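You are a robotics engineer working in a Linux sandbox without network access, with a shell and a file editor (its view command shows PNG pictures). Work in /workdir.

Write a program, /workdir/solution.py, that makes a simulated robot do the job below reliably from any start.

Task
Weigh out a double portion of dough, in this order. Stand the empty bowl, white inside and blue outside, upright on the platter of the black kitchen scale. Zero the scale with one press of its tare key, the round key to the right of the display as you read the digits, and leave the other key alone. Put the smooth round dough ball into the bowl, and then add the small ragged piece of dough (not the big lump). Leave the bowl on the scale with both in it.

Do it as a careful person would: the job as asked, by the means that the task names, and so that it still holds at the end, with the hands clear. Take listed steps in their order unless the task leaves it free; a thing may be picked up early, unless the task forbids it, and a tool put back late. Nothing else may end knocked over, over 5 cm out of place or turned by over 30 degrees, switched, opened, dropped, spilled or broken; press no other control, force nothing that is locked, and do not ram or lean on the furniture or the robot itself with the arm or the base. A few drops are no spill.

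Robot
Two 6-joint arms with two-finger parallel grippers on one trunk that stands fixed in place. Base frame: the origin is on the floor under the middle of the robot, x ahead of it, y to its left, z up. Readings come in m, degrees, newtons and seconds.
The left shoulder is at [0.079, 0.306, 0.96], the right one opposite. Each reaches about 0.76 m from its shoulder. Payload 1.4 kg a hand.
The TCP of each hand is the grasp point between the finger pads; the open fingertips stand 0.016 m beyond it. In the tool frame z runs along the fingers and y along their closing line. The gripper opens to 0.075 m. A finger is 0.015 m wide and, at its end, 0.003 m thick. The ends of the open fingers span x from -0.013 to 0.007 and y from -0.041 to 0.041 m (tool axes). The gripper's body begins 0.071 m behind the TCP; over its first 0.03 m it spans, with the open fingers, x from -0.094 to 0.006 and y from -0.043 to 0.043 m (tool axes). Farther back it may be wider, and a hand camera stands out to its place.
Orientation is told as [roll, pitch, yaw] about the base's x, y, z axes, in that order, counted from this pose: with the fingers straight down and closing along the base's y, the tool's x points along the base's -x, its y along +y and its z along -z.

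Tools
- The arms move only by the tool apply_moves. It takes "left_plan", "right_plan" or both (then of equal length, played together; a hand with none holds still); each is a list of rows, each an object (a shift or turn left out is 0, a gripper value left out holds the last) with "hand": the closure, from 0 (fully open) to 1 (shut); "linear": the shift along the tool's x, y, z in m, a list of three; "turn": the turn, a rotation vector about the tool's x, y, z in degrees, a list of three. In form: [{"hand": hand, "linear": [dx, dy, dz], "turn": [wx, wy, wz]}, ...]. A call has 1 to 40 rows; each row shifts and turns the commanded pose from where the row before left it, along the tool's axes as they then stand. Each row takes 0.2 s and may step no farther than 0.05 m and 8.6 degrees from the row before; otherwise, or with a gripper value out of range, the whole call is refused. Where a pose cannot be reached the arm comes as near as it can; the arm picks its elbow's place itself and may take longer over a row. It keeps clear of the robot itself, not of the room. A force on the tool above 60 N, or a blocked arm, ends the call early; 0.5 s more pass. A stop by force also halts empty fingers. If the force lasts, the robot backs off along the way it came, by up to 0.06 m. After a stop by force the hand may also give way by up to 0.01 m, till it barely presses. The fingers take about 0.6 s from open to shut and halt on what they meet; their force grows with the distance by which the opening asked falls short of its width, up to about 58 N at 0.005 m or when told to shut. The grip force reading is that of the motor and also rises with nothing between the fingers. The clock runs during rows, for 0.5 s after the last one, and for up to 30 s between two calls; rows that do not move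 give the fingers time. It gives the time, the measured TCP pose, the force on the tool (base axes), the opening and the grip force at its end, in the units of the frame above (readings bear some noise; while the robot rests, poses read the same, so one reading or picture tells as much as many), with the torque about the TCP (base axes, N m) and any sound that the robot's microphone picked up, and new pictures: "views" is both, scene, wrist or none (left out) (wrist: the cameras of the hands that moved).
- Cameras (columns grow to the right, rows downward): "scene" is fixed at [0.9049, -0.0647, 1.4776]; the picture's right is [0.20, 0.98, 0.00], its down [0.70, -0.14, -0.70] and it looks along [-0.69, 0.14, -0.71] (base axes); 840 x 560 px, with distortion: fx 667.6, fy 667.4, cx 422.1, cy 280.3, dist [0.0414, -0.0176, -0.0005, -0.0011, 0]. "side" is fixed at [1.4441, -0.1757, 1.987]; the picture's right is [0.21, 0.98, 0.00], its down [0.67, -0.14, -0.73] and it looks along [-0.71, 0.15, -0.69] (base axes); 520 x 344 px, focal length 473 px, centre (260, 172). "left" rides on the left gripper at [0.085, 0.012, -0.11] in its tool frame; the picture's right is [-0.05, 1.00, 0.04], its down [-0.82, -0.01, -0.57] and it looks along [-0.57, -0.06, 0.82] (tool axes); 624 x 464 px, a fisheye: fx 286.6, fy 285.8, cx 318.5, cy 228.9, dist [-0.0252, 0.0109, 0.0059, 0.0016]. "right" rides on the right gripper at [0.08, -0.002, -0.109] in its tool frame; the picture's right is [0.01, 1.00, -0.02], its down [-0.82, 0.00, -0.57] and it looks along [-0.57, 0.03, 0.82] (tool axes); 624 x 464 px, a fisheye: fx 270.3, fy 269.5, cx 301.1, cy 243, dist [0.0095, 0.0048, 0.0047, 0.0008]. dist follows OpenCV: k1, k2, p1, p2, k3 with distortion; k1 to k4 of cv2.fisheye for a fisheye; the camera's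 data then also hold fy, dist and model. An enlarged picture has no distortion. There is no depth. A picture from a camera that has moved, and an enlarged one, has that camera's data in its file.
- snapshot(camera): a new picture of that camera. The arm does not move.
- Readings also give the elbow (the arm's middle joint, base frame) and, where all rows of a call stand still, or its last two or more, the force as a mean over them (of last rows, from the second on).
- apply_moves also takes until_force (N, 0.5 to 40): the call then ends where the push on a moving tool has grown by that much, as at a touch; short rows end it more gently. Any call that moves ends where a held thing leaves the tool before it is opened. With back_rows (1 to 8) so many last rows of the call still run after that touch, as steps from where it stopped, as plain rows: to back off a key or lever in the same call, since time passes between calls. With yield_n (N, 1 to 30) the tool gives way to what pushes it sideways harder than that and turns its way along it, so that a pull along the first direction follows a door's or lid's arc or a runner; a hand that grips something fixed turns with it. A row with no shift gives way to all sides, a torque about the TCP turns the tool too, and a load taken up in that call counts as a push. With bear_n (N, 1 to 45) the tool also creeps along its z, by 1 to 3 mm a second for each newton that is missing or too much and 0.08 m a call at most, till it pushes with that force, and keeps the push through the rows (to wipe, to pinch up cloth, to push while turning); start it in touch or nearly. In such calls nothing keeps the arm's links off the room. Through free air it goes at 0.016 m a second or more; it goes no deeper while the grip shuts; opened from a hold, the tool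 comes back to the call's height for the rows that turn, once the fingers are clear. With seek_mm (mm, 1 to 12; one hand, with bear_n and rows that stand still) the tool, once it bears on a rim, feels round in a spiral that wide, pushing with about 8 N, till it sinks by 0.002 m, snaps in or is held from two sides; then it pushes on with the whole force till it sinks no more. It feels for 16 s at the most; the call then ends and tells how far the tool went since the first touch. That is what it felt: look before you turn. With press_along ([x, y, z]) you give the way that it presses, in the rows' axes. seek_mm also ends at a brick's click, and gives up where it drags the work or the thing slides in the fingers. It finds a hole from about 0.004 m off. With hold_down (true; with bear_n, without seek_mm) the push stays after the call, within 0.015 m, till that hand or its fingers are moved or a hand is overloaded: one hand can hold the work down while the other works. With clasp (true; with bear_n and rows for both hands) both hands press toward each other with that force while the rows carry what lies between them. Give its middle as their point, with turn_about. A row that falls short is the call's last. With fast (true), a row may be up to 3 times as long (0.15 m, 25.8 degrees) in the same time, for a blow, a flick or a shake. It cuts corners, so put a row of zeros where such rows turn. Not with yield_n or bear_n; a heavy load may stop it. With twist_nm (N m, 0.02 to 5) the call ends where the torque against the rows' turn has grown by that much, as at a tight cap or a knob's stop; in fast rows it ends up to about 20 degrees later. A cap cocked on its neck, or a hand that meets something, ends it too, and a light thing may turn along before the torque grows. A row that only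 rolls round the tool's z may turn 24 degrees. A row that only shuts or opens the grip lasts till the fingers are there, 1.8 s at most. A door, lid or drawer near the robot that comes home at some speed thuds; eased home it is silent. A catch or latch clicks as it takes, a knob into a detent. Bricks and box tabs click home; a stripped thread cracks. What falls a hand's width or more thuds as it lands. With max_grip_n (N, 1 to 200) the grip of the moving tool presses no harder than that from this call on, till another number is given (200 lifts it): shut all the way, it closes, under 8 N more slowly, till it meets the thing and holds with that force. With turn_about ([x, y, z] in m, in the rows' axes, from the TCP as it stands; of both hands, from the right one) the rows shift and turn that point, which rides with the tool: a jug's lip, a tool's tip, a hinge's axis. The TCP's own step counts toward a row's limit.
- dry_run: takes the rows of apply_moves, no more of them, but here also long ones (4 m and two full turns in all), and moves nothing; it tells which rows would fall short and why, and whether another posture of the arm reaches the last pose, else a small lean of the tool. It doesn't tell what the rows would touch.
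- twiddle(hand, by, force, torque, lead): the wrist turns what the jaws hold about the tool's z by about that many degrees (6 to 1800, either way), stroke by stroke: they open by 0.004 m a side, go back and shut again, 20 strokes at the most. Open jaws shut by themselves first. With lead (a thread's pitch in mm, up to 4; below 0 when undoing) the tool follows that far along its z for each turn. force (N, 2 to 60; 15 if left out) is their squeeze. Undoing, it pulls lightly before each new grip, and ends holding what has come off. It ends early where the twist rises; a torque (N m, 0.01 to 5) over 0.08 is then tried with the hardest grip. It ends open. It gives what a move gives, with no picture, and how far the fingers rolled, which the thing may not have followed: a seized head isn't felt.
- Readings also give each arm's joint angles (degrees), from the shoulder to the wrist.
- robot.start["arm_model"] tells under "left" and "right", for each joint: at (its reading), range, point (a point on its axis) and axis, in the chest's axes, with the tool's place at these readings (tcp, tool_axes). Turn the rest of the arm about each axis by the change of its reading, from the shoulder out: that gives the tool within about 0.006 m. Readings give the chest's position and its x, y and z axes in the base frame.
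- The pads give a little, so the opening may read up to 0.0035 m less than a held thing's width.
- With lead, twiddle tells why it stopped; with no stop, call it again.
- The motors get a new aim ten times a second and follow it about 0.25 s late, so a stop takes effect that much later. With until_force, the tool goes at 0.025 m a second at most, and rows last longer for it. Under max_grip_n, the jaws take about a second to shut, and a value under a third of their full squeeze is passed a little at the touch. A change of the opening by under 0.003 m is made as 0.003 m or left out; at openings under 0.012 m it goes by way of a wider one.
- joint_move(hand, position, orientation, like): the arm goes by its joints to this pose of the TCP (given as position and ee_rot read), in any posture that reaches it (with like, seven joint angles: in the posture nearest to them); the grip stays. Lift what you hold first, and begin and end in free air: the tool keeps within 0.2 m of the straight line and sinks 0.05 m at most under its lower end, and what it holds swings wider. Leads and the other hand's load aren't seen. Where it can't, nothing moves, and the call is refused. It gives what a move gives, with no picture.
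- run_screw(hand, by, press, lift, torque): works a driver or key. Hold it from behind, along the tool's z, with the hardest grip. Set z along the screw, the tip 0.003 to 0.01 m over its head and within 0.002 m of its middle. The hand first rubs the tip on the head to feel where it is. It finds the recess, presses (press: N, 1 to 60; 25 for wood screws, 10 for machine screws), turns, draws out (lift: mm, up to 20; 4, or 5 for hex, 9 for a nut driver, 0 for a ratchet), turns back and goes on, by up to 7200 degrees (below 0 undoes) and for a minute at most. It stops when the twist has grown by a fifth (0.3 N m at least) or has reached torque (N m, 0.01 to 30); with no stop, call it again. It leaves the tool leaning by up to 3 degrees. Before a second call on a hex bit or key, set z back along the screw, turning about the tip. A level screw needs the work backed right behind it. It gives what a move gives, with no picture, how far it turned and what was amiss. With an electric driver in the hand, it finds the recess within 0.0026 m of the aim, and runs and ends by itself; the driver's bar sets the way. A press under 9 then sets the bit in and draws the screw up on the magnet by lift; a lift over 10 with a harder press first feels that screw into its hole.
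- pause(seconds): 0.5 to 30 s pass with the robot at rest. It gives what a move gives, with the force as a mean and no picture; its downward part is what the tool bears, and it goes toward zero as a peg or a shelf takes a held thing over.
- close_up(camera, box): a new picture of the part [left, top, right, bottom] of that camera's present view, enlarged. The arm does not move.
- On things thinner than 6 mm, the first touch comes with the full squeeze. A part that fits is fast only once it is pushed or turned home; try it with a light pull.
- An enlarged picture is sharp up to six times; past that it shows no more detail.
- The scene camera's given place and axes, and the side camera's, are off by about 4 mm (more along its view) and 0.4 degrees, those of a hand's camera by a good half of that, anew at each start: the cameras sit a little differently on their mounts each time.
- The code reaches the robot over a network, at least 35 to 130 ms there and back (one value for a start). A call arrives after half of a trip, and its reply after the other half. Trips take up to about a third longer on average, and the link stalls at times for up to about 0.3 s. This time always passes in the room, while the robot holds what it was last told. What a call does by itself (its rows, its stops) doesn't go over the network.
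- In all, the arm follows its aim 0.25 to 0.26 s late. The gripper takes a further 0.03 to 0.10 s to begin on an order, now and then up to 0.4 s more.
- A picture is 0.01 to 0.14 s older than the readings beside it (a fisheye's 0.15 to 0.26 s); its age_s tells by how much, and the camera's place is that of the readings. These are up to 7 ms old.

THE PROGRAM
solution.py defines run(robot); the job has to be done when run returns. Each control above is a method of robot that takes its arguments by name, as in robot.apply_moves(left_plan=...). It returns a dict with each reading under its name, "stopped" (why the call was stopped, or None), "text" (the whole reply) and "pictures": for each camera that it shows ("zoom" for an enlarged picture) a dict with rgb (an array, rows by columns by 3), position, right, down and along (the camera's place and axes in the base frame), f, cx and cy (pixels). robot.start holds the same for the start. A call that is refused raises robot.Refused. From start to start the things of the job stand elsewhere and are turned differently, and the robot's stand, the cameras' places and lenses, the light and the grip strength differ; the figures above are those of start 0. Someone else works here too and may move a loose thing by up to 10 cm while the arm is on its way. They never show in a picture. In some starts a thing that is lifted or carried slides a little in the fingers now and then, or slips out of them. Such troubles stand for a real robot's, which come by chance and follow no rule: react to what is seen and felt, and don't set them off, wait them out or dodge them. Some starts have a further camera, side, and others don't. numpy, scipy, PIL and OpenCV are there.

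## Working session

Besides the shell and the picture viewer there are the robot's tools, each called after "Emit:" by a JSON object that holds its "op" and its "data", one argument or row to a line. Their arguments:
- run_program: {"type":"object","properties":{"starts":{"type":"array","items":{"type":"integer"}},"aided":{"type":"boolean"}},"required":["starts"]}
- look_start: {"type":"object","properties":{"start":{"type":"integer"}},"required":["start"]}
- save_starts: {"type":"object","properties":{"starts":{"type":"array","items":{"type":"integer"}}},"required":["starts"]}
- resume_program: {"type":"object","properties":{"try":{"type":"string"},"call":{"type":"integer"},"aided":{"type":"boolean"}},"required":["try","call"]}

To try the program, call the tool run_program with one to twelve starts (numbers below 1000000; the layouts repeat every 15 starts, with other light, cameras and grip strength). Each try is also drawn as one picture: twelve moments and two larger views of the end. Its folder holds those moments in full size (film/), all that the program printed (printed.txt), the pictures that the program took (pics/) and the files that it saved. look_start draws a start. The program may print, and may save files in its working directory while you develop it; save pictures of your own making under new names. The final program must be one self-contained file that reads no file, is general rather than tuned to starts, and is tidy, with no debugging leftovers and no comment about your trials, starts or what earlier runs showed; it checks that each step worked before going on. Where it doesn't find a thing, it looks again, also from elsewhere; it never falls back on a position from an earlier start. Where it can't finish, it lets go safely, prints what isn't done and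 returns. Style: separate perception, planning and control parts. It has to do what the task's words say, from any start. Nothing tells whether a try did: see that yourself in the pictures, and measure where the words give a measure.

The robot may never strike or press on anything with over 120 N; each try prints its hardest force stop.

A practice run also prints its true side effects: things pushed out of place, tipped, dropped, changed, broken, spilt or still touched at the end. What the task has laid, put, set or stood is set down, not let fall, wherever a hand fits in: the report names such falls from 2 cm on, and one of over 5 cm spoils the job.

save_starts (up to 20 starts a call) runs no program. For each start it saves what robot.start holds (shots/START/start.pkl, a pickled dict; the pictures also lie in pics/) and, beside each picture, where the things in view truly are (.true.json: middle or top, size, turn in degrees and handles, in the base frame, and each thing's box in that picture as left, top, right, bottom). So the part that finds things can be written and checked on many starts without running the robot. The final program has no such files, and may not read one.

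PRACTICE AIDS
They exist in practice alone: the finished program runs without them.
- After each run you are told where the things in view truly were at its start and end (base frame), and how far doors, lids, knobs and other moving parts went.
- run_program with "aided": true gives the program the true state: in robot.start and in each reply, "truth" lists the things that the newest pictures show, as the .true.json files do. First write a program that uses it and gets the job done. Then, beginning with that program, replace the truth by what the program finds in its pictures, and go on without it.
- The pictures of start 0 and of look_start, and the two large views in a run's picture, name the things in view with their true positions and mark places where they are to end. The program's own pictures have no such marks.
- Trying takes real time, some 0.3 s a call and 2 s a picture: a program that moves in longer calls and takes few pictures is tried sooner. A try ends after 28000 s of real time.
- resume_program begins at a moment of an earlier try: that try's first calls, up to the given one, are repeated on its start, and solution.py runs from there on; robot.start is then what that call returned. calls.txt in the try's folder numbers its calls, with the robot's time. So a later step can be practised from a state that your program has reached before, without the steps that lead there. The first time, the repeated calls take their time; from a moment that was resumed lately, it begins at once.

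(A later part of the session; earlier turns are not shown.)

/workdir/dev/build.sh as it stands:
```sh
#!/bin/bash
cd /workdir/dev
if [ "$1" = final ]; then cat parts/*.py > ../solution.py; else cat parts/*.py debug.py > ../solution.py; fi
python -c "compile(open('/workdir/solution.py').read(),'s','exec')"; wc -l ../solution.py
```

```bash
cd /workdir/dev; cat parts/35_display.py parts/20_view.py parts/22_hand.py; cat x2.py; echo ------; cat debug.py; echo -----; cat t_in3.py; echo ----; cat mkin.py
```

```text
def read_display(view, scale):
    """The lit strokes as an upright picture with values from 0 to 1, or None where they aren't plainly seen."""
    right, back = np.meshgrid(np.arange(-0.033, 0.033, DISPLAY_STEP), np.arange(0.011, -0.011, -DISPLAY_STEP))
    rgb, seen = view.sample(scale.display + np.stack([right, back, np.zeros_like(right)], -1) @ rot(2, scale.angle).T)
    strokes = cv2.morphologyEx(blur(rgb.mean(-1), 0.8), cv2.MORPH_TOPHAT, disc(8))
    lit = np.percentile(strokes, 98)
    return np.minimum(strokes / lit, 1) if seen.mean() > 0.95 and lit > 25 else None


def shows_one_digit(reading):
    columns = np.sort(reading[5:-5], 0)[-5]
    return np.ptp(np.flatnonzero(columns > 0.55 * columns.max())) * DISPLAY_STEP < 0.037


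def tens_change(first, second):
    """How much two readings differ where a number of two digits has its first (0 to 1)."""
    first, second = blur(first, 1.5), blur(second, 1.5)[8:-8, 8:-8]
    column, row = cv2.minMaxLoc(cv2.matchTemplate(first, second, cv2.TM_SQDIFF))[2]
    first = first[row:row + second.shape[0], column:column + second.shape[1]]
    left, right = np.rint(second.shape[1] / 2 + np.array(TENS_SPAN) / DISPLAY_STEP).astype(int)
    return blur(np.abs(first - second), 1.5)[:, left:right].max()


def bowl_contents(view, bowl):
    """Points, 1 mm apart, of what lies in the bowl and is yellower than its inside."""
    grid = level_grid(bowl.foot + (BOWL_FLOOR + BALL_RADIUS) * UP, 0.06, 0.001)
    rgb, seen = view.sample(grid)
    seen &= norm(view.at_height(grid, bowl.rim[2]) - bowl.rim) < bowl.radius - 0.007
    seen &= norm((grid - bowl.rim)[..., :2]) < 0.055
    if not seen.any():
        return grid[seen]
    colour = np.log(blur(rgb, 1.5) + 8)
    yellow = colour[..., :2].mean(-1) - colour[..., 2]
    yellow = np.where(seen, np.maximum(yellow, np.percentile(yellow[seen], 35)), np.float32(9))
    dough = seen & (cv2.morphologyEx(yellow, cv2.MORPH_TOPHAT, disc(19)) > 0.035)
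    return grid[cv2.morphologyEx(dough.astype(np.uint8), cv2.MORPH_OPEN, disc(2)) > 0]


# ---------------------------------------------------------------- perception

def blur(image, sigma):
    return cv2.GaussianBlur(np.asarray(image, np.float32), (0, 0), sigma)


def disc(radius):
    return cv2.getStructuringElement(cv2.MORPH_ELLIPSE, (2 * int(radius) + 1,) * 2)


class View:
    """A picture together with its camera's lens and place."""

    def __init__(self, picture):
        self.rgb = np.asarray(picture["rgb"], np.float32)
        self.p = np.array(picture["position"], float)
        u, _, vt = np.linalg.svd(np.array([picture[k] for k in ("right", "down", "along")], float).T)
        self.R = u @ vt
        self.focal = np.array([picture["f"], picture.get("fy", picture["f"])], float)
        self.centre = np.array([picture["cx"], picture["cy"]], float) - 0.5
        self.fisheye = picture.get("model") == "fisheye"
        self.dist = np.array(picture.get("dist", np.zeros(5)), float)
        self.size = np.array(self.rgb.shape[1::-1])
        self.free = np.ones(self.rgb.shape[:2], np.uint8)  # 0 where the robot blocks the view
        self.pivot = self.p  # the point whose place is best known: of a hand's camera, the TCP

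    def shift(self, change):
        self.p, self.R = self.p + change[:3], turn(change[3:]) @ self.R

    def project(self, points):
        c = (np.asarray(points, float) - self.p) @ self.R
        k = self.dist
        if self.fisheye:
            r = norm(c[..., :2]) + 1e-12
            t = np.arctan2(r, c[..., 2])
            t2 = t * t
            n = c[..., :2] * (t * (1 + t2 * (k[0] + t2 * (k[1] + t2 * (k[2] + t2 * k[3])))) / r)[..., None]
            seen = t < 1.12
        else:
            n = c[..., :2] / np.maximum(c[..., 2:], 1e-6)
            r2 = (n * n).sum(-1, keepdims=True)
            seen = r2[..., 0] < (1.5 if k.any() else 30.0)
            tangential = k[[3, 2]]
            n = n * (1 + r2 * (k[0] + r2 * (k[1] + r2 * k[4])) + 2 * (n @ tangential)[..., None]) + r2 * tangential
        return np.where(seen[..., None], n * self.focal + self.centre, -1e4)

    def rays(self, pixels):
        n = ((np.asarray(pixels, float) - self.centre) / self.focal).reshape(-1, 1, 2)
        undistort = cv2.fisheye.undistortPoints if self.fisheye else cv2.undistortPoints
        n = undistort(n, np.eye(3), self.dist).reshape(-1, 2)
        return unit(np.c_[n, np.ones(len(n))] @ self.R.T)

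    def sample(self, points):
        """The colours at a 2-D array of points, and whether each is in view."""
        uv = self.project(points).astype(np.float32)
        rgb = cv2.remap(self.rgb, uv, None, cv2.INTER_LINEAR, borderMode=cv2.BORDER_REPLICATE)
        seen = cv2.remap(self.free, uv, None, cv2.INTER_NEAREST) > 0
        return rgb, seen & ~self.behind_beam(points)

    def without(self, points):
        """This view, less the part that a convex body with these points covers."""
        view = copy.copy(self)
        view.free = self.free.copy()
        uv = self.project(points)
        uv = uv[uv[:, 0] > -5e3].astype(np.int32)
        if len(uv) > 2:
            cv2.fillConvexPoly(view.free, cv2.convexHull(uv), 0)
            cv2.polylines(view.free, [cv2.convexHull(uv)], True, 0, 8 if self.fisheye else 2)
        return view

    def behind_beam(self, points):
        way = np.asarray(points, float) - self.p + 1e-9
        margin = 0.005 * self.fisheye
        a, b = (BEAM_LOW - margin - self.p) / way, (BEAM_HIGH + margin - self.p) / way
        return np.maximum(np.minimum(a, b).max(-1), 0) < np.minimum(np.maximum(a, b).min(-1), 1)

    def at_height(self, points, z):
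        """Where the lines of sight through these points have the height z."""
        way = np.asarray(points, float) - self.p
        return self.p + way * ((z - self.p[2]) / way[..., 2])[..., None]


def level_grid(centre, half, step):
    """A square of points on the level plane through centre; rows run along y, columns along x."""
    t = np.arange(-round(half / step), round(half / step) + 1) * step
    x, y = np.meshgrid(t, t)
    return np.asarray(centre, float) + np.stack([x, y, np.zeros_like(x)], -1)


def finger_points(gap, spacing):
    """Points along the edges of both fingers, in the tool frame."""
    rings = np.array([[(x, gap / 2 + y, z) for x, y in ((heel, 0), (0.007, 0), (0.007, thick), (heel, thick))]
                      for z, heel, thick in FINGER_SECTIONS])
    edges = [*zip(rings[:-1].reshape(-1, 3), rings[1:].reshape(-1, 3)), *zip(rings[-1], np.roll(rings[-1], 1, 0))]
    points = np.concatenate([line(a, b, spacing) for a, b in edges])
    return np.r_[points, points * [1, -1, 1]]


def without_gripper(view, gap):
    """A hand view that is placed in the tool frame, less the part that the gripper covers."""
    plate = np.array(list(itertools.product((-0.094, 0.006), (-0.06, 0.06), (-0.058, -0.085, -0.13))))
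    for part in (*np.split(finger_points(gap, 0.01), 2), plate):
        view = view.without(part)
    return view


def fit_mount(view, gap):
    """The shift of a hand view (placed in the tool frame) that puts the fingers' outline on their dark edges."""
    half = np.concatenate([np.linspace(a, b, 12) for a, b in FINGER_OUTLINE]) + [0, gap / 2, 0]
    across = np.sign(half[:, :1]) * [0, 0.0006, 0]
    points, across = np.r_[half, half * [1, -1, 1]], np.r_[across, -across]
    shift = np.zeros(3)
    for step, count in ((0.0015, 7), (0.0007, 3), (0.0003, 3)):
        shifts = shift + step * np.array(list(itertools.product(range(-count, count + 1), repeat=3)))
        outer, inner = (np.log(view.sample(points + side - shifts[:, None])[0].mean(-1) + 10)
                        for side in (across, -across))
        scores = np.tanh((outer - inner) / 0.8).mean(1)
        shift = shifts[scores.argmax()]
    return shift, scores.max()



_pd = Job.put_dough; _DR = set()
def _put(s, kind, held):
    rng = np.random.default_rng(int(abs(s.robot.start['left_position'][1]) * 1e4) + len(kind))
    if kind not in _DR:
        _DR.add(kind); arm = s.left; f = rng.uniform(0, 1)
        p, R = arm.pose; a = arm.model.pose(arm.load.taken_at)[0]; b = s.room.bowl.rim + 0.1 * unit((p - s.room.bowl.rim) * [1, 1, 0])
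        t = np.r_[(p + f * (b - p))[:2], s.room.table_z + 0.12]
        s.carry(arm, arm.model.joints(t, R)); g = arm.gap; arm.set_gap(0.035); arm.send([{}] * 3); arm.set_gap(g); _log('DROPPED', kind, _mm(t))
    return _pd(s, kind, held)
Job.put_dough = _put
------


# ---- development only
import pickle, time, traceback
np.set_printoptions(suppress=True, linewidth=200, precision=4)
_LOG = open('log.txt', 'w'); _V = []; _T = {}; _ST = {'t': 0, 'n': 0}
def _log(*a):
    _LOG.write('%5.1f #%d ' % (_ST['t'], _ST['n']) + ' '.join(str(x) for x in a) + '\n'); _LOG.flush()
_print = print
def print(*a):
    _log('PRINT', *a); _print(*a)
class _Spy:
    def __init__(s, r):
        s.r = r; s.start = r.start; s.Refused = r.Refused; s.note(r.start)
    def note(s, rep):
        _ST['t'] = rep.get('time_s', _ST['t'])
        for t in rep.get('truth') or []:
            o = _T.get(t['name']); _T[t['name']] = t
            if o and 'centre' in t and norm(np.subtract(t['centre'], o['centre'])) > .0025: _log('   truth moved', t['name'], t['centre'], t.get('tilt'))
            if t['name'].endswith('key') and abs(t['now']) > 1e-4: _log('   key', t['name'], t['now'])
    def __getattr__(s, k):
        def f(**kw):
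            rep = getattr(s.r, k)(**kw); _ST['n'] += 1; s.note(rep)
            extra = [l for l in rep['text'].split('\n') if not l.startswith(('left_', 'right_', 'chest', 'time_s'))]
            if k in ('apply_moves', 'joint_move') and (rep['stopped'] or any(w in ' '.join(extra) for w in ('short', 'sound', 'thud', 'click'))): _log('   TEXT', extra)
            if k == 'dry_run' and 'short' in rep['text']: _log('   DRY', rep['text'][:200])
            return rep
        return f
def _wrap(c, n, after):
    g = getattr(c, n)
    def f(*a, **k):
        t = time.process_time(); r = g(*a, **k); after(r, time.process_time() - t, *a, **k); return r
    setattr(c, n, f)
def _mm(v): return (np.asarray(v) * 1e3).round(1)
_wrap(Table, 'register', lambda r, t, s, v, span, *a, **k: _ST.update(area=r[0]))
def _lk(r, t, s, *a, **k):
    v = copy.copy(r[0]); v.rgb = cv2.imencode('.png', v.rgb.astype(np.uint8))[1]; v.free = cv2.imencode('.png', v.free)[1]
    _V.append(dict(view=v.__dict__, truth=copy.deepcopy(_T), pose=s.pose, q=s.q, offsets=s.model.offsets, cam=(s.camera.p, s.camera.R), gap=s.gap, z=a[0].z, t=_ST['t'], step=_ST.get('step'), room={k: getattr(x, '__dict__', x) for k, x in _ST['job'].room.__dict__.items()}))
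    _log('look', len(_V) - 1, s.name, 'ok' if r[1] else 'NOT REGISTERED', 'area %.3f' % _ST['area'], 'jump', _mm(s.pose[0] - r[0].pivot), 'tcp', _mm(s.pose[0] - [0, 0, a[0].z]), 'cpu %.1f' % t)
_wrap(Arm, 'look', _lk)
_N = dict(bowl='cereal bowl', scale='tare key', ball='dough ball', piece='torn dough piece')
def _fd(r, t, s, kind, view, *a, **k):
    p = None if r is None else r.tare_key if kind == 'scale' else place_of(r)
    _log('find', kind, 'hand' if view.fisheye else 'scene', 'NONE' if r is None else '%s err %s score %.2f' % (_mm(p), _mm(p - _T[_N[kind]]['centre']) if _N[kind] in _T else '', r.score), 'cpu %.1f' % t)
_wrap(Job, 'find', _fd)
_wrap(Job, '__init__', lambda r, t, s, *a: _ST.update(job=s))
_wrap(Planner, 'best', lambda r, t, s, *a: _log('plan', a[-1], np.degrees(r).round().astype(int), 'ypr', Rotation.from_matrix(s.model.pose(r)[1] @ FINGERS_DOWN).as_euler('ZYX', degrees=True).round().astype(int), 'clear', _mm(s.clearances(r)).round().astype(int), 'cpu %.1f' % t))
_wrap(Planner, 'route', lambda r, t, s, *a: _log('route', len(r), 'cpu %.1f' % t))
_wrap(Arm, 'travel', lambda r, t, s, pl, q, *a, **k: _log('arrived', _mm(s.pose[0] - s.model.pose(q)[0]), 'F', s.reply[s.name + '_force'], 'gap', s.gap, s.grip))
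_wrap(Arm, 'set_gap', lambda r, t, s, *a, **k: _log('grip', s.gap, s.reply[s.name + '_grip_force']))
_F = []; _G = []
_wrap(Arm, 'send', lambda r, t, s, rows, **k: _G.append((s.name, _ST['t'], s.gap, s.grip, bool(s.load), any('hand' in x for x in rows), min([norm(s.pose[0] - _T[n]['centre']) for n in ('dough ball', 'torn dough piece') if n in _T] + [9]))))
_wrap(Arm, 'play', lambda r, t, s, *a: _F.append((s.name, _ST['t'], s.aim.copy(), s.q.copy(), s.gap)))
def _fo(r, t, s, path, *a):
    if _ST.get('step') == 'draw_out':
        p, R = s.pose; _log('  at tip', _mm(p + R @ [-.005, 0, TIP_Z] - [0, 0, _ST['job'].table.z]), 'miss', _mm(p - s.model.pose(path[-1])[0]), 'F', s.reply[s.name + '_force'], 'ball', _T.get('dough ball', {}).get('centre'))
_wrap(Arm, 'follow', _fo)
_sink = Arm.sink
def _s(s, *a, **k):
    for x in _sink(s, *a, **k):
        _log('sink', _mm(x), _mm(s.pose[0]), s.reply[s.name + '_force']); yield x
Arm.sink = _s
def _wf(n, after):
    g = globals()[n]
    def f(*a, **k):
        r = g(*a, **k); after(r, *a, **k); return r
    globals()[n] = f
_wf('fit_held_rim', lambda f, v, b, *a: _log('held', _mm(b.rim), b.axis.round(3), f and (_mm(f.rim - b.rim).tolist(), f.axis.round(3).tolist(), round(float(f.score), 2))))
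_wf('depth_in_pads', lambda r, p: np.ndim(p) == 1 and _log('depth', _mm(r), _mm(p)))
_wf('tens_change', lambda r, *a: _log('tens_change %.2f' % r))
_wf('shows_one_digit', lambda r, *a: _log('one_digit', r))
_wf('bowl_contents', lambda r, *a: _log('contents', len(r), len(r) and _mm(r.mean(0))))
_wrap(Job, 'scene_view', lambda r, t, s: _log('scene view'))
for _n in ('place_bowl', 'tare', 'add_dough', 'withdraw', 'put_back', 'release', 'readings', 'search', 'take_dough', 'put_dough', 'press_key', 'draw_out', 'pinch_dough', 'look_over'):
    def _pre(n=_n, g=getattr(Job, _n)):
        def f(s, *a, **k):
            _ST['step'] = n; _log('==', n, *[x for x in a if isinstance(x, str)]); return g(s, *a, **k)
        setattr(Job, n, f)
    _pre()
_run = run
def run(robot):
    try: _run(_Spy(robot))
    except Exception as e: print('EXC', repr(e)); _log(traceback.format_exc())
    pickle.dump(_G, open('grip.pkl', 'wb')); pickle.dump(_F, open('joints.pkl', 'wb')); pickle.dump(_V, open('views.pkl', 'wb'))
-----
from head import *
def data():
    for r in pickle.load(open('in.pkl','rb')):
        v=View.__new__(View); v.__dict__=r['view']; v.rgb=cv2.imdecode(v.rgb,1).astype(np.float32); v.free=cv2.imdecode(v.free,0); r['view']=v; r['bowl']=Bowl(**r['bowl']); r['scale']=Scale(**r['scale']); yield r
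def tile(r,P):
    b=r['bowl']; g=level_grid(b.foot+.023*UP,.06,.001); rgb=r['view'].sample(g)[0]
    c=np.log(blur(rgb,1.5)+8); y=c[...,:2].mean(-1)-c[...,2]; y=np.clip((y-np.median(y))*1200+80,0,255); y=np.dstack([y]*3)
    m=np.zeros(y.shape[:2],np.uint8); ij=np.rint((P-g[0,0])/.001).astype(int); m[ij[:,1],ij[:,0]]=1; y[cv2.dilate(m,disc(1))>m]=(255,0,0)
    return np.hstack([rgb,y]).astype(np.uint8)
if __name__=='__main__':
    A=[]
    for r in data():
        P=bowl_contents(r['view'],r['bowl']); A.append((len(P),tuple(r['ins']),r['id'],tile(r,P)))
    show=[]
    for k,lo,hi in (((False,False),0,7),((True,False),6,3),((True,True),4,0)):
        a=sorted([x for x in A if x[1]==k],key=lambda x:x[0]); print(k,len(a),[x[0] for x in a[:8]],[x[0] for x in a[-12:]]); show+=a[:lo]+a[len(a)-hi:]
    sheet([x[3] for x in show],5,'a.png',['%s %d'%(x[2],x[0]) for x in show])
----
from head import *
R=[]
for d in sorted(sum([glob.glob('/workdir/runs/'+p) for p in ('029*','030*','031*','034*','036*','037*')],[])):
    log=open(d+'/log.txt').read().split('\n'); ts=[float(x.split()[0]) for x in log if ' contents ' in x]; k=0
    for l in looks(os.path.basename(d)):
        if any(abs(l['t']-t)<.06 for t in ts) and k<14:
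            T=l['truth']; rm=l['room']; b=find_bowl(l['view'],rm.scale.platter[2],rm.scale.platter,.07); k+=1
            if not b: continue
            c=np.array(T['cereal bowl']['centre'])
            ins=[n in T and norm((T[n]['centre']-c)[:2])<.05 for n in ('dough ball','torn dough piece')]
            v=copy.copy(l['view']); v.rgb=cv2.imencode('.png',v.rgb.astype(np.uint8))[1]; v.free=cv2.imencode('.png',v.free)[1]
            R.append(dict(id=os.path.basename(d)[1:].replace('_start','s')+'/%d'%l['t'],view=v.__dict__,bowl=b.__dict__,ins=ins,truth=T,scale=rm.scale.__dict__,z=l['z']))
pickle.dump(R,open('in.pkl','wb')); print(len(R))
```

```bash
cd /workdir/dev; cat parts/50_plan.py parts/60_arm.py
```

```text
# ---------------------------------------------------------------- planning

class Trouble(Exception):
    """A step that didn't work out."""


class NoRoom(Trouble):
    """A pose that the hand can't get to."""


class NotFound(Trouble):
    """A thing that no camera sees from anywhere."""


class Slipped(Trouble):
    """A held thing was felt to move in the fingers or to leave them."""


@dataclass
class Room:
    """What is known of the things on the table."""
    table_z: float
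    scale: Scale = None
    bowl: Bowl = None
    ball: Dough = None
    piece: Dough = None

    def distances(self, points):
        """The distances from points to each thing that is known."""
        found = []
        if self.scale:
            found.append(scale_distance(points, self.scale))
            found.append(norm(points - self.scale.point(-KEY_SIDE, 0)) - KEY_RADIUS - 0.004)
        if self.bowl:
            out, up = norm((points - self.bowl.rim)[..., :2]), points[..., 2] - self.bowl.rim[2]
            found.append(np.where(up > 0, np.hypot(out - self.bowl.radius + 0.001, up),
                                  np.abs(np.hypot(out, up - 0.01) - self.bowl.radius)) - 0.003)
        for dough in filter(None, (self.ball, self.piece)):
            local = (points - dough.middle) @ rot(2, dough.angle)
            half = np.array([dough.length / 2, dough.width / 2, norm(dough.middle - dough.foot) + 0.001])
            found.append(norm(local) * (1 - 1 / (norm(local / half) + 1e-9)))
        return found


def surroundings(middle, radius):
    return circle_points(middle, UP, radius, 4)[0]


def search_spots(near):
    """A grid of places over the space that the hands reach, the nearest first."""
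    grid = np.stack(combinations([0.12, 0.3, 0.48], np.linspace(-0.5, 0.5, 6)), -1)
    return grid[np.argsort(norm(grid - near))]


def beam_distance(points):
    return box_distance(np.maximum(BEAM_LOW - points, points - BEAM_HIGH))


def scale_distance(points, scale):
    local = (points - scale.point(0, DISPLAY_TO_MIDDLE)) @ rot(2, scale.angle)
    aside = box_distance(np.abs(local[..., :2]) - SCALE_HALF + 0.035) - 0.035
    return box_distance(np.stack([aside, local[..., 2]], -1))


def post_distance(points, foot, radius):
    """The distance to an upright post that rises from foot."""
    return box_distance(np.stack([norm((points - foot)[..., :2]) - radius, foot[2] - points[..., 2]], -1))


def hand_shape(gap, camera):
    """The hand as spheres in the tool frame: rows of x, y, z and radius."""
    rails = np.concatenate([line((x, -0.035, -0.079), (x, 0.035, -0.079), 0.009) for x in (-0.002, -0.086)])
    housing = camera.p - 0.011 * camera.R[:, 2]
    cube = housing + np.array(list(itertools.product((-0.008, 0, 0.008), repeat=3))) @ camera.R.T
    parts = [(finger_points(gap, 0.01), 0.0), (rails, 0.008), (cube, 0.005),
             (line(housing, (-0.015, 0, housing[2]), 0.008), 0.006),
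             (line((-0.044, 0, -0.1), (-0.044, 0, -0.19), 0.025), 0.031)]
    return np.concatenate([np.c_[points, np.full(len(points), radius)] for points, radius in parts])


def bowl_shape(bowl):
    """A bowl as spheres: rows of x, y, z and radius."""
    rings = [circle_points(bowl.rim - depth * bowl.axis, bowl.axis, size * bowl.radius, count)[0]
             for depth, size, count in ((0.0, 1.0, 28), (0.035, 0.82, 20), (BOWL_HEIGHT, 0.45, 10))]
    return np.pad(np.concatenate(rings), ((0, 0), (0, 1)))


def dough_shape(dough):
    """A portion of dough as spheres: rows of x, y, z and radius."""
    end = heading(dough.angle) * (dough.length - dough.width) / 1.5
    return np.c_[dough.middle + [-end, 0 * end, end], np.full(3, PIECE_HEIGHT / 2)]


def depth_in_pads(points):
    """How far points of the tool frame lie within the outline of the fingertips' pads."""
    return -box_distance(points[..., ::2] - [0.007, TIP_Z])


def hand_turn(yaw, tilt, roll=0.0):
    """Orientations from degrees; a positive tilt swings the fingertips toward the hand's camera."""
    return rot(2, np.radians(yaw)) @ rot(1, np.radians(tilt)) @ rot(0, np.radians(roll)) @ FINGERS_DOWN


class Planner:
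    """Poses and paths, as joint angles, for one hand with a given opening and load."""

    def __init__(self, model, camera, room, other_hand, gap, load=None):
        self.model, self.camera, self.room, self.other_hand, self.gap = model, camera, room, other_hand, gap
        self.shape = hand_shape(gap, camera)
        self.body = np.flatnonzero(self.shape[:, 2] < -0.04)
        self.guarded = self.shape[:, 3] + np.where(self.shape[:, 0] < 0.02, GUARD_MARGIN, GUARD_MARGIN / 3)
        self.laden = load is not None
        if self.laden:
            self.shape = np.r_[self.shape, load]

    def clearances(self, q):
        """How much room is left, in m: to the table, the robot, each thing and the joints' limits."""
        def placed(pose, count=None):
            return pose[0][..., None, :] + self.shape[:count, :3] @ np.swapaxes(pose[1], -1, -2)

        kinematics = self.model.kinematics
        p, R = self.model.pose(q)
        side_motor = p - R @ kinematics.WRIST_TO_TCP + R @ rot(2, -q[..., 5]) @ [-0.06, 0, 0]
        points = np.concatenate([placed((p, R)), side_motor[..., None, :]], -2)
        radii = np.r_[self.shape[:, 3], 0.042]
        on_robot = points - self.model.offsets[6:9]
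        posts = np.min([post_distance(on_robot, np.array(foot), radius)
                        for foot, radius in (*ROBOT_POSTS, (self.other_hand, 0.1))], 0)
        height = points[..., 2] - self.room.table_z
        as_read = beam_distance(placed(kinematics.forward(q), len(self.guarded))) - self.guarded
        found = [(d - radii).min(-1) for d in (height, beam_distance(on_robot), posts, *self.room.distances(points))]
        if self.room.scale:  # the fingers' heels are placed less surely than their tips
            found.append((scale_distance(points[..., self.body, :], self.room.scale) - radii[self.body]).min(-1) - 0.006)
        found += [2 * as_read.min(-1), (height - radii)[..., self.body].min(-1), 0.15 * self.model.margin(q) - 0.004]
        return np.stack(found, -1)

    def strain(self, q):
        """A cost that grows as room runs out."""
        room = self.clearances(q)
        return (np.exp(-np.maximum(room, 0) / 0.009) + (room < 0) * (1 - 400 * room)).sum(-1)

    def best(self, poses, low, high, near, what):
        """The easiest posture of a family of poses, favouring those like near.

        poses maps arrays of parameters, each between low and high, to places, orientations and costs."""
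        random = np.random.default_rng(0)
        span = np.subtract(high, low)
        tried = low + span * random.random((6000, len(span)))
        for spread in (0.1, 0.08, 0.06, 0.04, 0.03, 0.02, 0.015, 0.008, 0.0):
            p, R, cost = poses(*tried.T)
            q = self.model.joints(p, R)
            margin = self.model.margin(q)
            cost = (cost + 0.02 * (q[:, 4:] ** 2).sum(-1) + 0.1 * norm(q - near)
                    + 2 * np.maximum(0.25 - margin, 0) + 60 * np.maximum(-margin, 0))
            likely = np.argsort(cost)[:1600]
            cost = cost[likely] + np.concatenate([self.strain(part) for part in np.array_split(q[likely], 8)])
            fittest = likely[np.argsort(cost)[:12]]
            varied = tried[fittest].repeat(16, 0) + spread * span * random.normal(size=(12 * 16, len(span)))
            tried = np.r_[tried[fittest], np.clip(varied, low, high)]
        if self.clearances(q[fittest[0]]).min() < 0 or cost.min() > 20:
            raise NoRoom(f"there is no room for the hand to {what}")
        return q[fittest[0]]

    def hidden(self, p, R, targets):
        """The share of these points that the camera doesn't have in plain view, for each pose."""
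        way = np.reshape(targets, (-1, 3)) - p[:, None]
        uv = self.camera.project(way @ R)
        framed = (np.abs(uv - self.camera.size / 2) < self.camera.size / 2 - 30).all(-1)
        column, row = np.moveaxis(np.where(framed[..., None], uv, 0).astype(int), -1, 0)
        eye = p + R @ self.camera.p
        sight = np.linspace(way + p[:, None], eye[:, None], 24)[2:]
        hiding = [beam_distance(sight) - 0.006] + Room(0.0, bowl=self.room.bowl).distances(sight)
        return 1 - (framed & (self.camera.free[row, column] > 0) & (np.min(hiding, (0, 1)) > 0.004)).mean(-1)

    def shifted(self, q, length, rises=(0, 15, 30, 45, 60, 75, 87)):
        """Postures with the hand shifted this far from q, in all directions that rise by so many degrees."""
        p, R = self.model.pose(q)
        yaw, rise = combinations(np.radians(range(0, 360, 30)), np.radians(rises))
        return self.model.joints(p + length * (heading(yaw) * np.cos(rise)[:, None] + np.sin(rise)[:, None] * UP), R)

    def roomiest(self, q, ends):
        """Of postures near q, the one with the most room on the way there; of equals, the higher one."""
        ways = unit(self.model.pose(ends)[0] - self.model.pose(q)[0])
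        cost = np.mean([self.strain(on_way) for on_way in np.linspace(q, ends, 4)[1:]], 0)
        return ends[np.argmin(cost - 0.15 * ways[:, 2] - 0.02 * ways[:, 0] + 0.1 * norm(ends - q))]

    def step_out(self, q, length):
        """The posture with the hand shifted this far from q, toward open space."""
        return self.roomiest(q, self.shifted(q, length))

    def clear(self, start, end):
        """Whether the straight way between two postures keeps its distance, the more so away from its ends."""
        length = norm(self.model.pose(end)[0] - self.model.pose(start)[0]) + 0.1 * np.abs(end - start)[3:].max()
        along = np.linspace(0, 1, int(length / 0.012) + 3)[:, None]
        room = self.clearances(start + along * (end - start))
        wanted = np.minimum(room[0] + 0.25 * length * along, room[-1] + 0.25 * length * (1 - along))
        wanted[:, -1] = room[:, -1]
        return bool((room > np.minimum(wanted, 0.028) - np.clip(0.2 * wanted, 0.002, 0.004)).all())

    def route(self, start, end):
        """Postures that lead from start to end; both ends work toward open space till they can be joined."""
        head, tail = [start], [end]
        pairs = [(0, 0)]
        wrist_turns = 0.1 * np.r_[np.eye(7, 6)[3:], -np.eye(6)[3:]]
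        for _ in range(24):
            for i, j in pairs:
                if self.clear(head[i], tail[j]):
                    return head[1:i + 1] + tail[j::-1]
            tips = np.array([head[-1], tail[-1]])
            cramped = np.exp(-self.clearances(tips) / 0.015).sum(-1) - 4 * self.model.pose(tips)[0][:, 2]
            side = head if cramped[0] - 0.05 * len(head) > cramped[1] - 0.05 * len(tail) else tail
            ends = self.shifted(side[-1], 0.03)
            if len(side) > 1:
                ends = (ends[:, None] + wrist_turns).reshape(-1, 6)
                new = norm(ends[:, None] - side).min(1) >= 0.9 * norm(ends - side[-1])
                ends = ends[new] if new.any() else ends
            side.append(self.roomiest(side[-1], ends))
            pairs = ([(len(head) - 1, j) for j in range(len(tail))] if side is head
                     else [(i, len(tail) - 1) for i in range(len(head))])
        raise Trouble("there is no clear way for the hand")

    def lookout(self, targets, near, distance, tried=()):
        """A posture in open space from which the camera sees the targets, away from the postures tried."""
        shunned = [p + R @ self.camera.p for p, R in map(self.model.pose, tried)]

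        def poses(bearing, rise, far, yaw, tilt):
            R = hand_turn(yaw, tilt)
            ways = heading(bearing) * np.cos(rise)[:, None] + np.sin(rise)[:, None] * UP
            eye = np.reshape(targets, (-1, 3)).mean(0) + distance * far[:, None] * ways
            p = eye - R @ self.camera.p
            return p, R, (0.5 * np.cos(rise) ** 2 + 0.3 * np.abs(far - 1) + 12 * self.hidden(p, R, targets)
                          + 30 * np.maximum(self.room.table_z + 0.09 - p[:, 2], 0)
                          + sum(2 * np.exp(-(norm(eye - other) / 0.09) ** 2) for other in shunned))

        return self.best(poses, [-np.pi, 0.4, 0.85, -180, -15], [np.pi, 1.55, 1.5, 180, 70], near, "look")

    def rim_pinch(self, bowl, near):
        """The posture with the bowl's wall between the fingers."""
        lean = turn_between(UP, bowl.axis)

        def poses(bearing, way_round, tilt):
            R = (lean @ rot(2, bearing) @ rot(1, PINCH_LEAN) @ rot(2, np.copysign(np.pi / 2, way_round))
                 @ rot(1, tilt) @ FINGERS_DOWN)
            wall = heading(bearing) * (bowl.radius - 0.002 - PINCH_DEPTH * np.tan(PINCH_LEAN)) - PINCH_DEPTH * UP
            return bowl.rim + wall @ lean.T - R @ [-0.005, 0, 0], R, 0.5 * tilt ** 2

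        toward_arm = np.arctan2(*(self.model.kinematics.base - bowl.rim)[1::-1])
        return self.best(poses, [toward_arm - 2, -1, -0.4], [toward_arm + 2, 1, 0.4], near, "take the bowl")

    def bowl_set_down(self, held, foot, near):
        """The posture in which the held bowl (given in the tool frame) stands upright with its foot there."""
        now = self.model.pose(near)[1]
        upright = turn_between(now @ held.axis, UP) @ now

        def poses(yaw):
            R = rot(2, yaw) @ upright
            return foot - R @ held.foot, R, 0.0

        return self.best(poses, [-np.pi], [np.pi], near, "set the bowl down")

    def key_press(self, above_key, near):
        """The posture with the shut fingers' lowest edge at this point."""
        def poses(yaw, tilt, roll):
            R = hand_turn(yaw, tilt, roll)
            edge = 0.001 - 0.004 * np.clip(tilt / 15, -1, 1)
            p = above_key - edge[:, None] * R[..., 0] - TIP_Z * R[..., 2]
            return p, R, 1.5 * (1 + R[:, 2, 2]) + self.hidden(p + 0.02 * UP, R, surroundings(above_key, 0.02))

        return self.best(poses, [-180, -20, -30], [180, 42, 30], near, "press the key")

    def dough_grasp(self, dough, near):
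        """The posture with the dough between the fingertips: across its width and well in, as far as there is room."""
        def poses(yaw, tilt, roll, x, z):
            R = hand_turn(yaw, tilt, roll)
            grip = np.stack([x, 0 * x, z], -1)
            extent, depth = dough.extent(R[..., 1]), depth_in_pads(grip)
            cost = (40 * (extent - dough.width) + 30 * (extent > self.gap - 0.01) + 0.3 * (1 + R[:, 2, 2])
                    + 3 * R[:, 2, 1] ** 2 + 170 * np.hypot(x, z - DOUGH_GRIP_Z) + 400 * np.maximum(0.004 - depth, 0))
            return dough.grip_point - (R @ grip[..., None])[..., 0], R, cost

        return self.best(poses, [-180, -20, -25, -0.004, DOUGH_GRIP_Z], [180, 46, 25, 0.01, TIP_Z + 0.003], near,
                         f"take the dough {dough.kind}")

    def dough_set_down(self, held, floor, near):
        """The posture with the held point (tool frame) as low as it gets in the bowl, beside the floor's middle."""
        def poses(yaw, tilt, bearing, aside, above):
            R = hand_turn(yaw, tilt)
            place = floor + above[:, None] * UP + aside[:, None] * heading(bearing)
            return place - R @ held, R, 5 * aside + 200 * above

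        return self.best(poses, [-180, -25, -np.pi, 0.01, 0.004], [180, 15, np.pi, 0.035, 0.025], near,
                         "set the dough down")


# ---------------------------------------------------------------- control

@dataclass
class Load:
    """What a hand holds."""
    shape: np.ndarray  # spheres in the tool frame
    weight: float
    taken_at: np.ndarray  # the posture in which it was taken


class Arm:
    """Moves one soft arm and keeps track of where its hand truly is."""

    FRICTION = np.radians([0.2, 0.75, 0.35, 0.25, 0.35, 0.45])  # how far each joint trails its aim
    STIFFNESS = np.array([70, 70, 70, 15, 14, 8])  # N m for each radian
    TOLERANCE = np.radians([0.15, 0.15, 0.15, 0.25, 0.25, 0.6])

    def __init__(self, robot, name):
        self.robot, self.name = robot, name
        side = 1 if name == "left" else -1
        self.model = ArmModel(side)
        self.read(robot.start)
        self.home = np.radians([15 * side, 7, 98, 73, 0, 15 * side])  # high, and out of the other arm's way
        self.aim, self.aim_known = self.q, False
        self.lead = np.array([-self.FRICTION, self.FRICTION])  # learnt for either way of turning
        self.mount, self.mount_score = np.zeros(3), 0.35
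        self.camera = self.in_tool_frame(robot.start["pictures"][name])
        self.load = None

    def read(self, reply):
        self.reply = reply
        self.as_read = (np.array(reply[f"{self.name}_position"], float),
                        Rotation.from_euler("xyz", reply[f"{self.name}_ee_rot"], degrees=True).as_matrix()
                        @ FINGERS_DOWN)
        self.q = self.model.kinematics.inverse(*self.as_read)
        self.gap, self.grip = reply[f"{self.name}_finger_gap"], reply[f"{self.name}_grip_force"]

    def send(self, rows, **options):
        self.read(self.robot.apply_moves(**{f"{self.name}_plan": rows}, **options))
        if self.reply["stopped"]:
            self.aim = self.q
        if self.reply["stopped"] or "out of reach" in self.reply["text"]:
            self.aim_known = False

    @property
    def pose(self):
        return self.model.pose(self.q)

    def in_tool_frame(self, picture):
        view, (p, R) = View(picture), self.as_read
        view.p, view.R = (view.p - p) @ R, R.T @ view.R
        if self.mount_score < 0.55 and self.gap > 0.035:
            mount, score = fit_mount(view, self.gap)
            if score > self.mount_score:
                self.mount, self.mount_score = mount, score
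        view.p = view.p + self.mount
        return without_gripper(view, self.gap)

    def look(self, table, survey=False):
        """A new view of the hand's camera, at its true place; and whether the table's grain confirmed that place."""
        self.send([{}], views="wrist")
        self.camera = self.in_tool_frame(self.reply["pictures"][self.name])
        p, R = self.pose
        expected = copy.copy(self.camera)
        expected.p, expected.R, expected.pivot = p + R @ self.camera.p, R @ self.camera.R, p
        for span in np.radians([2.5, 8] if self.model.sightings else [8]):
            view = copy.copy(expected)
            area, covariance = table.register(view, span, survey)
            true_R = view.R @ self.camera.R.T
            true_p = view.p - true_R @ self.camera.p
            if area > 0.22 * span and norm(true_p - p) < 0.012 + 0.15 * span:
                to_tcp = np.eye(6)
                to_tcp[:3, 3:] = np.cross(np.eye(3), true_p - view.p).T
                self.model.learn(self.q, true_p, true_R, to_tcp @ covariance @ to_tcp.T)
                return view, True
        return expected, False

    def relax(self):
        """Sets the arm's aim to where it stands."""
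        stand = self.q
        with contextlib.suppress(self.robot.Refused):
            self.read(self.robot.joint_move(hand=self.name, position=self.reply[f"{self.name}_position"],
                                            orientation=self.reply[f"{self.name}_ee_rot"],
                                            like=self.reply[f"{self.name}_joint angles"]))
            self.aim, self.aim_known = stand, True

    def rows_through(self, aims):
        p, R = self.model.kinematics.forward(np.asarray(aims))
        shifts = (np.diff(p, axis=0)[:, None] @ R[:-1])[:, 0]
        turns = np.degrees(turn_of(R[:-1].transpose(0, 2, 1) @ R[1:]))
        return [{"linear": s.tolist(), "turn": t.tolist()} for s, t in zip(shifts, turns)]

    def allowed(self, aims):
        """The aims up to the first that the robot's guard bars. A hand that is too near already steps out at once."""
        text = self.robot.dry_run(**{f"{self.name}_plan": self.rows_through([self.aim, *aims])})["text"]
        short = re.search(r"short: rows? (\d+)", text)
        if not short or int(short[1]) > 1:
            return aims[:int(short[1]) - 1] if short else aims
        if len(aims) > 1 and self.within_pace([self.aim, aims[1]], 0.025):
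            return self.allowed(aims[1:])
        return []

    def within_pace(self, aims, pace):
        return all(norm(row["linear"]) <= pace and norm(row["turn"]) <= 220 * pace for row in self.rows_through(aims))

    def play(self, corners, paces):
        """Leads the aim through these postures at so many m a row, as far as the robot's own guard lets it go."""
        aims = [self.aim]
        for corner, pace in zip(corners, paces):
            count = 1
            while not self.within_pace(np.linspace(aims[-1], corner, count + 1), pace):
                count += 1
            aims += list(np.linspace(aims[-1], corner, count + 1)[1:])
        heavy = self.load and self.load.weight > 0
        most = 3 if heavy else 40  # in short calls, a load that slides is noticed at once
        for first in range(1, len(aims), most):
            wanted, gap = aims[first:first + most], self.gap
            allowed = [self.aim, *self.allowed(wanted)]
            self.aim = allowed[-1]
            self.send(self.rows_through(allowed) if len(allowed) > 1 else [{}])
            stopped = self.reply["stopped"]
            if stopped:
                raise (Slipped if "held thing" in stopped else Trouble)(stopped)
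            if heavy and abs(self.gap - gap) > 0.0015:
                raise Slipped("the load slid in the fingers")
            if allowed[-1] is not wanted[-1]:
                break

    def sag(self, q):
        """How far the load pulls each joint from its aim."""
        if not self.load:
            return np.zeros(6)
        p, R = self.model.kinematics.forward(q + 1e-4 * np.eye(7, 6))
        heights = (p + R @ self.load.shape[:, :3].mean(0))[:, 2]
        return -self.load.weight * (heights[:6] - heights[6]) / 1e-4 / self.STIFFNESS

    def leading(self, start, end, aim):
        """The aims that just overcome friction and sag at the start and at the end of a move."""
        moving = np.abs(end - start) > self.TOLERANCE
        leads = self.lead - self.sag(end)
        lead = np.where(end > start, leads[1], leads[0])
        resting = np.clip(aim, *(end + leads))
        return [np.where(moving, start + lead, resting), np.where(moving, end + lead, resting)]

    def follow(self, path, paces):
        if not self.aim_known:
            self.relax()
        corners, aims = [self.q, *path], [self.aim]
        for start, end in zip(corners, path):
            aims += self.leading(start, end, aims[-1])
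        self.play(aims[1:], [pace for pair in zip([0.012] * len(path), paces) for pace in pair])
        if norm(self.model.pose(path[-1])[0] - self.pose[0]) > 0.03:
            self.play([self.q - self.sag(self.q)], [0.012])
            raise Trouble(f"the {self.name} arm was held up on its way")
        lag = np.clip(self.aim + self.sag(self.q) - self.q, -3 * self.FRICTION, 3 * self.FRICTION)
        for k, way in enumerate((-1, 1)):
            moved = way * (corners[-1] - corners[-2]) > self.TOLERANCE
            band = np.clip(way * (lag - self.lead[1 - k]), self.FRICTION, 2.5 * self.FRICTION)
            self.lead[k, moved], self.lead[1 - k, moved] = lag[moved], (lag - way * band)[moved]

    def settle(self, q, within):
        """Works off what friction and sag leave of the way to q."""
        for _ in range(3):
            if norm(self.model.pose(q)[0] - self.pose[0]) > within:
                self.follow([q], [0.01])

    def travel(self, planner, q, within=0.005):
        path = planner.route(self.q, q)
        lengths = norm(np.diff(self.model.pose(np.array([self.q, *path]))[0], axis=0))
        self.follow(path, np.clip(lengths / 4, 0.008, 0.02 if planner.laden else 0.03))
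        self.settle(q, within)

    def shift(self, by):
        p, R = self.pose
        q = self.model.joints(p + by, R)
        self.follow([q], [0.008])
        self.settle(q, 0.006)

    def sink(self, depth, step):
        """Lowers the aim step by step; yields how far it lies below the hand once that has come to a stand."""
        start, (p, R) = self.q, self.pose
        way = self.model.joints(p - 0.01 * UP, R) - start
        aim = self.leading(start, start + way, self.aim)[0]
        for sunk in np.arange(step, depth, step):
            before = self.pose[0][2]
            self.play([aim + way * sunk / 0.01], [0.005])
            now = self.pose[0][2]
            yield now - (p[2] - sunk) if before - now < 0.4 * step else 0.0

    def set_gap(self, gap, force=200):
        self.send([{"hand": float(np.clip(1 - gap / FULL_GAP, 0, 1))}], max_grip_n=force)
        if force < 200:
            self.send([{}, {}])

    def let_go(self):
        """Takes the push off the load, then opens the fingers."""
        self.load = None
        with contextlib.suppress(Slipped):
            self.play([self.q], [0.004])
        self.set_gap(RELEASE_GAP)

    def mean_grip(self):
        forces = []
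        for _ in range(4):
            self.send([{}])
            forces.append(self.grip)
        return np.mean(forces)

    def squeeze(self, gap):
        """Closes on dough in small steps, past this opening and on till it bears up; gives whether it does."""
        self.set_gap(gap + 0.011)
        force = 0.0
        for _ in range(14):
            self.set_gap(self.gap - 0.0031)
            if self.gap < gap:
                self.set_gap(self.gap)  # dough doesn't spring back, so the fingers must not give up any overshoot
                force = self.mean_grip()
                if force > DOUGH_GRIP_N or self.gap < 0.0125:
                    break
        return force > DOUGH_GRIP_N / 2
```

```bash
cd /workdir/dev; ./build.sh final; cat head.py; time python t_in3.py
```

```text
1791 ../solution.py
import glob,sys
exec(compile(''.join(open(f).read() for f in sorted(glob.glob('/workdir/dev/parts/*.py'))),'/workdir/dev/all.py','exec'))
open('/workdir/dev/all.py','w').write(''.join(open(f).read() for f in sorted(glob.glob('/workdir/dev/parts/*.py'))))
cv2.setNumThreads(1)
from core0 import pose, Kin
from util import *
np.set_printoptions(suppress=True,linewidth=200,precision=4)
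def mask_hand(v,P,R,gap):
    for s in (-1,1):
        g=gap/2
        pts=np.array([[x,s*(g+t),z] for x,z,T in [(.007,.016,.003),(-.005,.016,.003),(.007,-.062,.028),(-.09,-.062,.028),(-.09,-.05,.028),(.007,-.05,.028)] for t in (0,T)])
        pts=np.concatenate([pts[:,None]*(1-t)+pts[None]*t for t in (0,.25,.5)]).reshape(-1,3)
        uv=v.project(P+pts@R.T); uv=uv[uv[:,0]>-5000]
        cv2.fillConvexPoly(v.free,cv2.convexHull(uv.astype(np.int32)),0)
    pts=np.array([[x,y,z] for x in (-.094,.006) for y in (-.06,.06) for z in (-.058,-.085,-.13)])
    uv=v.project(P+pts@R.T); uv=uv[uv[:,0]>-5000]
    cv2.fillConvexPoly(v.free,cv2.convexHull(uv.astype(np.int32)),0)
    v.free=cv2.erode(v.free,disc(8))
SUR={**pickle.load(open('/workdir/dev/sur0.pkl','rb')),**pickle.load(open('/workdir/dev/sur1.pkl','rb'))}
def views(s):
    S=load(s); z,dr,p,R=SUR[s]
    a=View(S['pictures']['scene']); a.shift(dr[:6])
    v=View(S['pictures']['left']); mask_hand(v,*pose(S,'left'),.075); v.p,v.R=p,R
    return z,a,v
def rundir(r): return sorted(glob.glob(f'/workdir/runs/*_start{r}'))[-1] if isinstance(r,int) else '/workdir/runs/'+r
def looks(r):
    f=rundir(r)+'/views.pkl'; L=pickle.load(open(f if os.path.exists(f) else '/workdir/dev/keep/%s.pkl'%r,'rb'))
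    for l in L:
        v=View.__new__(View); v.__dict__=l['view']; v.rgb=cv2.imdecode(v.rgb,1).astype(np.float32); v.free=cv2.imdecode(v.free,0); l['view']=v
        rm=l['room']; l['room']=Room(rm['table_z'],*[c(**{a:b for a,b in rm[k].items() if a in c.__dataclass_fields__}) if rm[k] else None for k,c in (('scale',Scale),('bowl',Bowl),('ball',Dough),('piece',Dough))])
    return L
def true_room(s,placed=True):
    T=ltruth(s); z=T['cereal bowl']['foot_top_z'][0]; a=np.radians(T['kitchen scale']['yaw'])
    sc=Scale(np.r_[T['tare key']['centre'][:2],z+KEY_HEIGHT]-KEY_SIDE*heading(a),a)
    c=np.array(T['torn dough piece']['corners'])[:,:2]; ax=np.linalg.eigh(np.cov(c.T))[1][:,1]
    return Room(z,sc,Bowl((sc.platter if placed else np.r_[T['cereal bowl']['centre'][:2],z])+BOWL_HEIGHT*UP,UP,.0745),Dough('ball',np.r_[T['dough ball']['centre'][:2],z+BALL_RADIUS],0,.027,.027),Dough('piece',np.r_[T['torn dough piece']['centre'][:2],z+.009],np.arctan2(ax[1],ax[0]),.046,.028))
def tool_cam(s,h='left',gap=.04):
    S=load(s); P,R=pose(S,h); v=View(S['pictures'][h]); v.p=R.T@(v.p-P); v.R=R.T@v.R; return without_gripper(v,gap)
def all_looks(pat='0*'):
    for d in sorted(glob.glob('/workdir/runs/'+pat)):
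        if os.path.exists(d+'/views.pkl'):
            try: L=looks(os.path.basename(d))
            except Exception: continue
            for i,l in enumerate(L): l['id']='%s/%d'%(os.path.basename(d).replace('_start','s'),i); yield l
def true_scale(l):
    T=l['truth']
    if 'tare key' not in T or 'kitchen scale' not in T: return None
    a=np.radians(T['kitchen scale']['yaw']); return Scale(np.r_[T['tare key']['centre'][:2],l['z']+KEY_HEIGHT]-KEY_SIDE*heading(a),a)
(False, False) 170 [0, 0, 0, 0, 0, 0, 0, 0] [133, 134, 226, 284, 290, 301, 313, 351, 378, 493, 631, 661]
(True, False) 64 [242, 257, 353, 391, 399, 428, 438, 445] [957, 965, 971, 972, 974, 992, 999, 1023, 1059, 1062, 1210, 1222]
(True, True) 50 [845, 1217, 1271, 1322, 1357, 1436, 1442, 1472] [1934, 1947, 1948, 1974, 1978, 2009, 2031, 2048, 2065, 2093, 2217, 2260]
real	0m7.441s
user	0m5.652s
sys	0m1.170s
```

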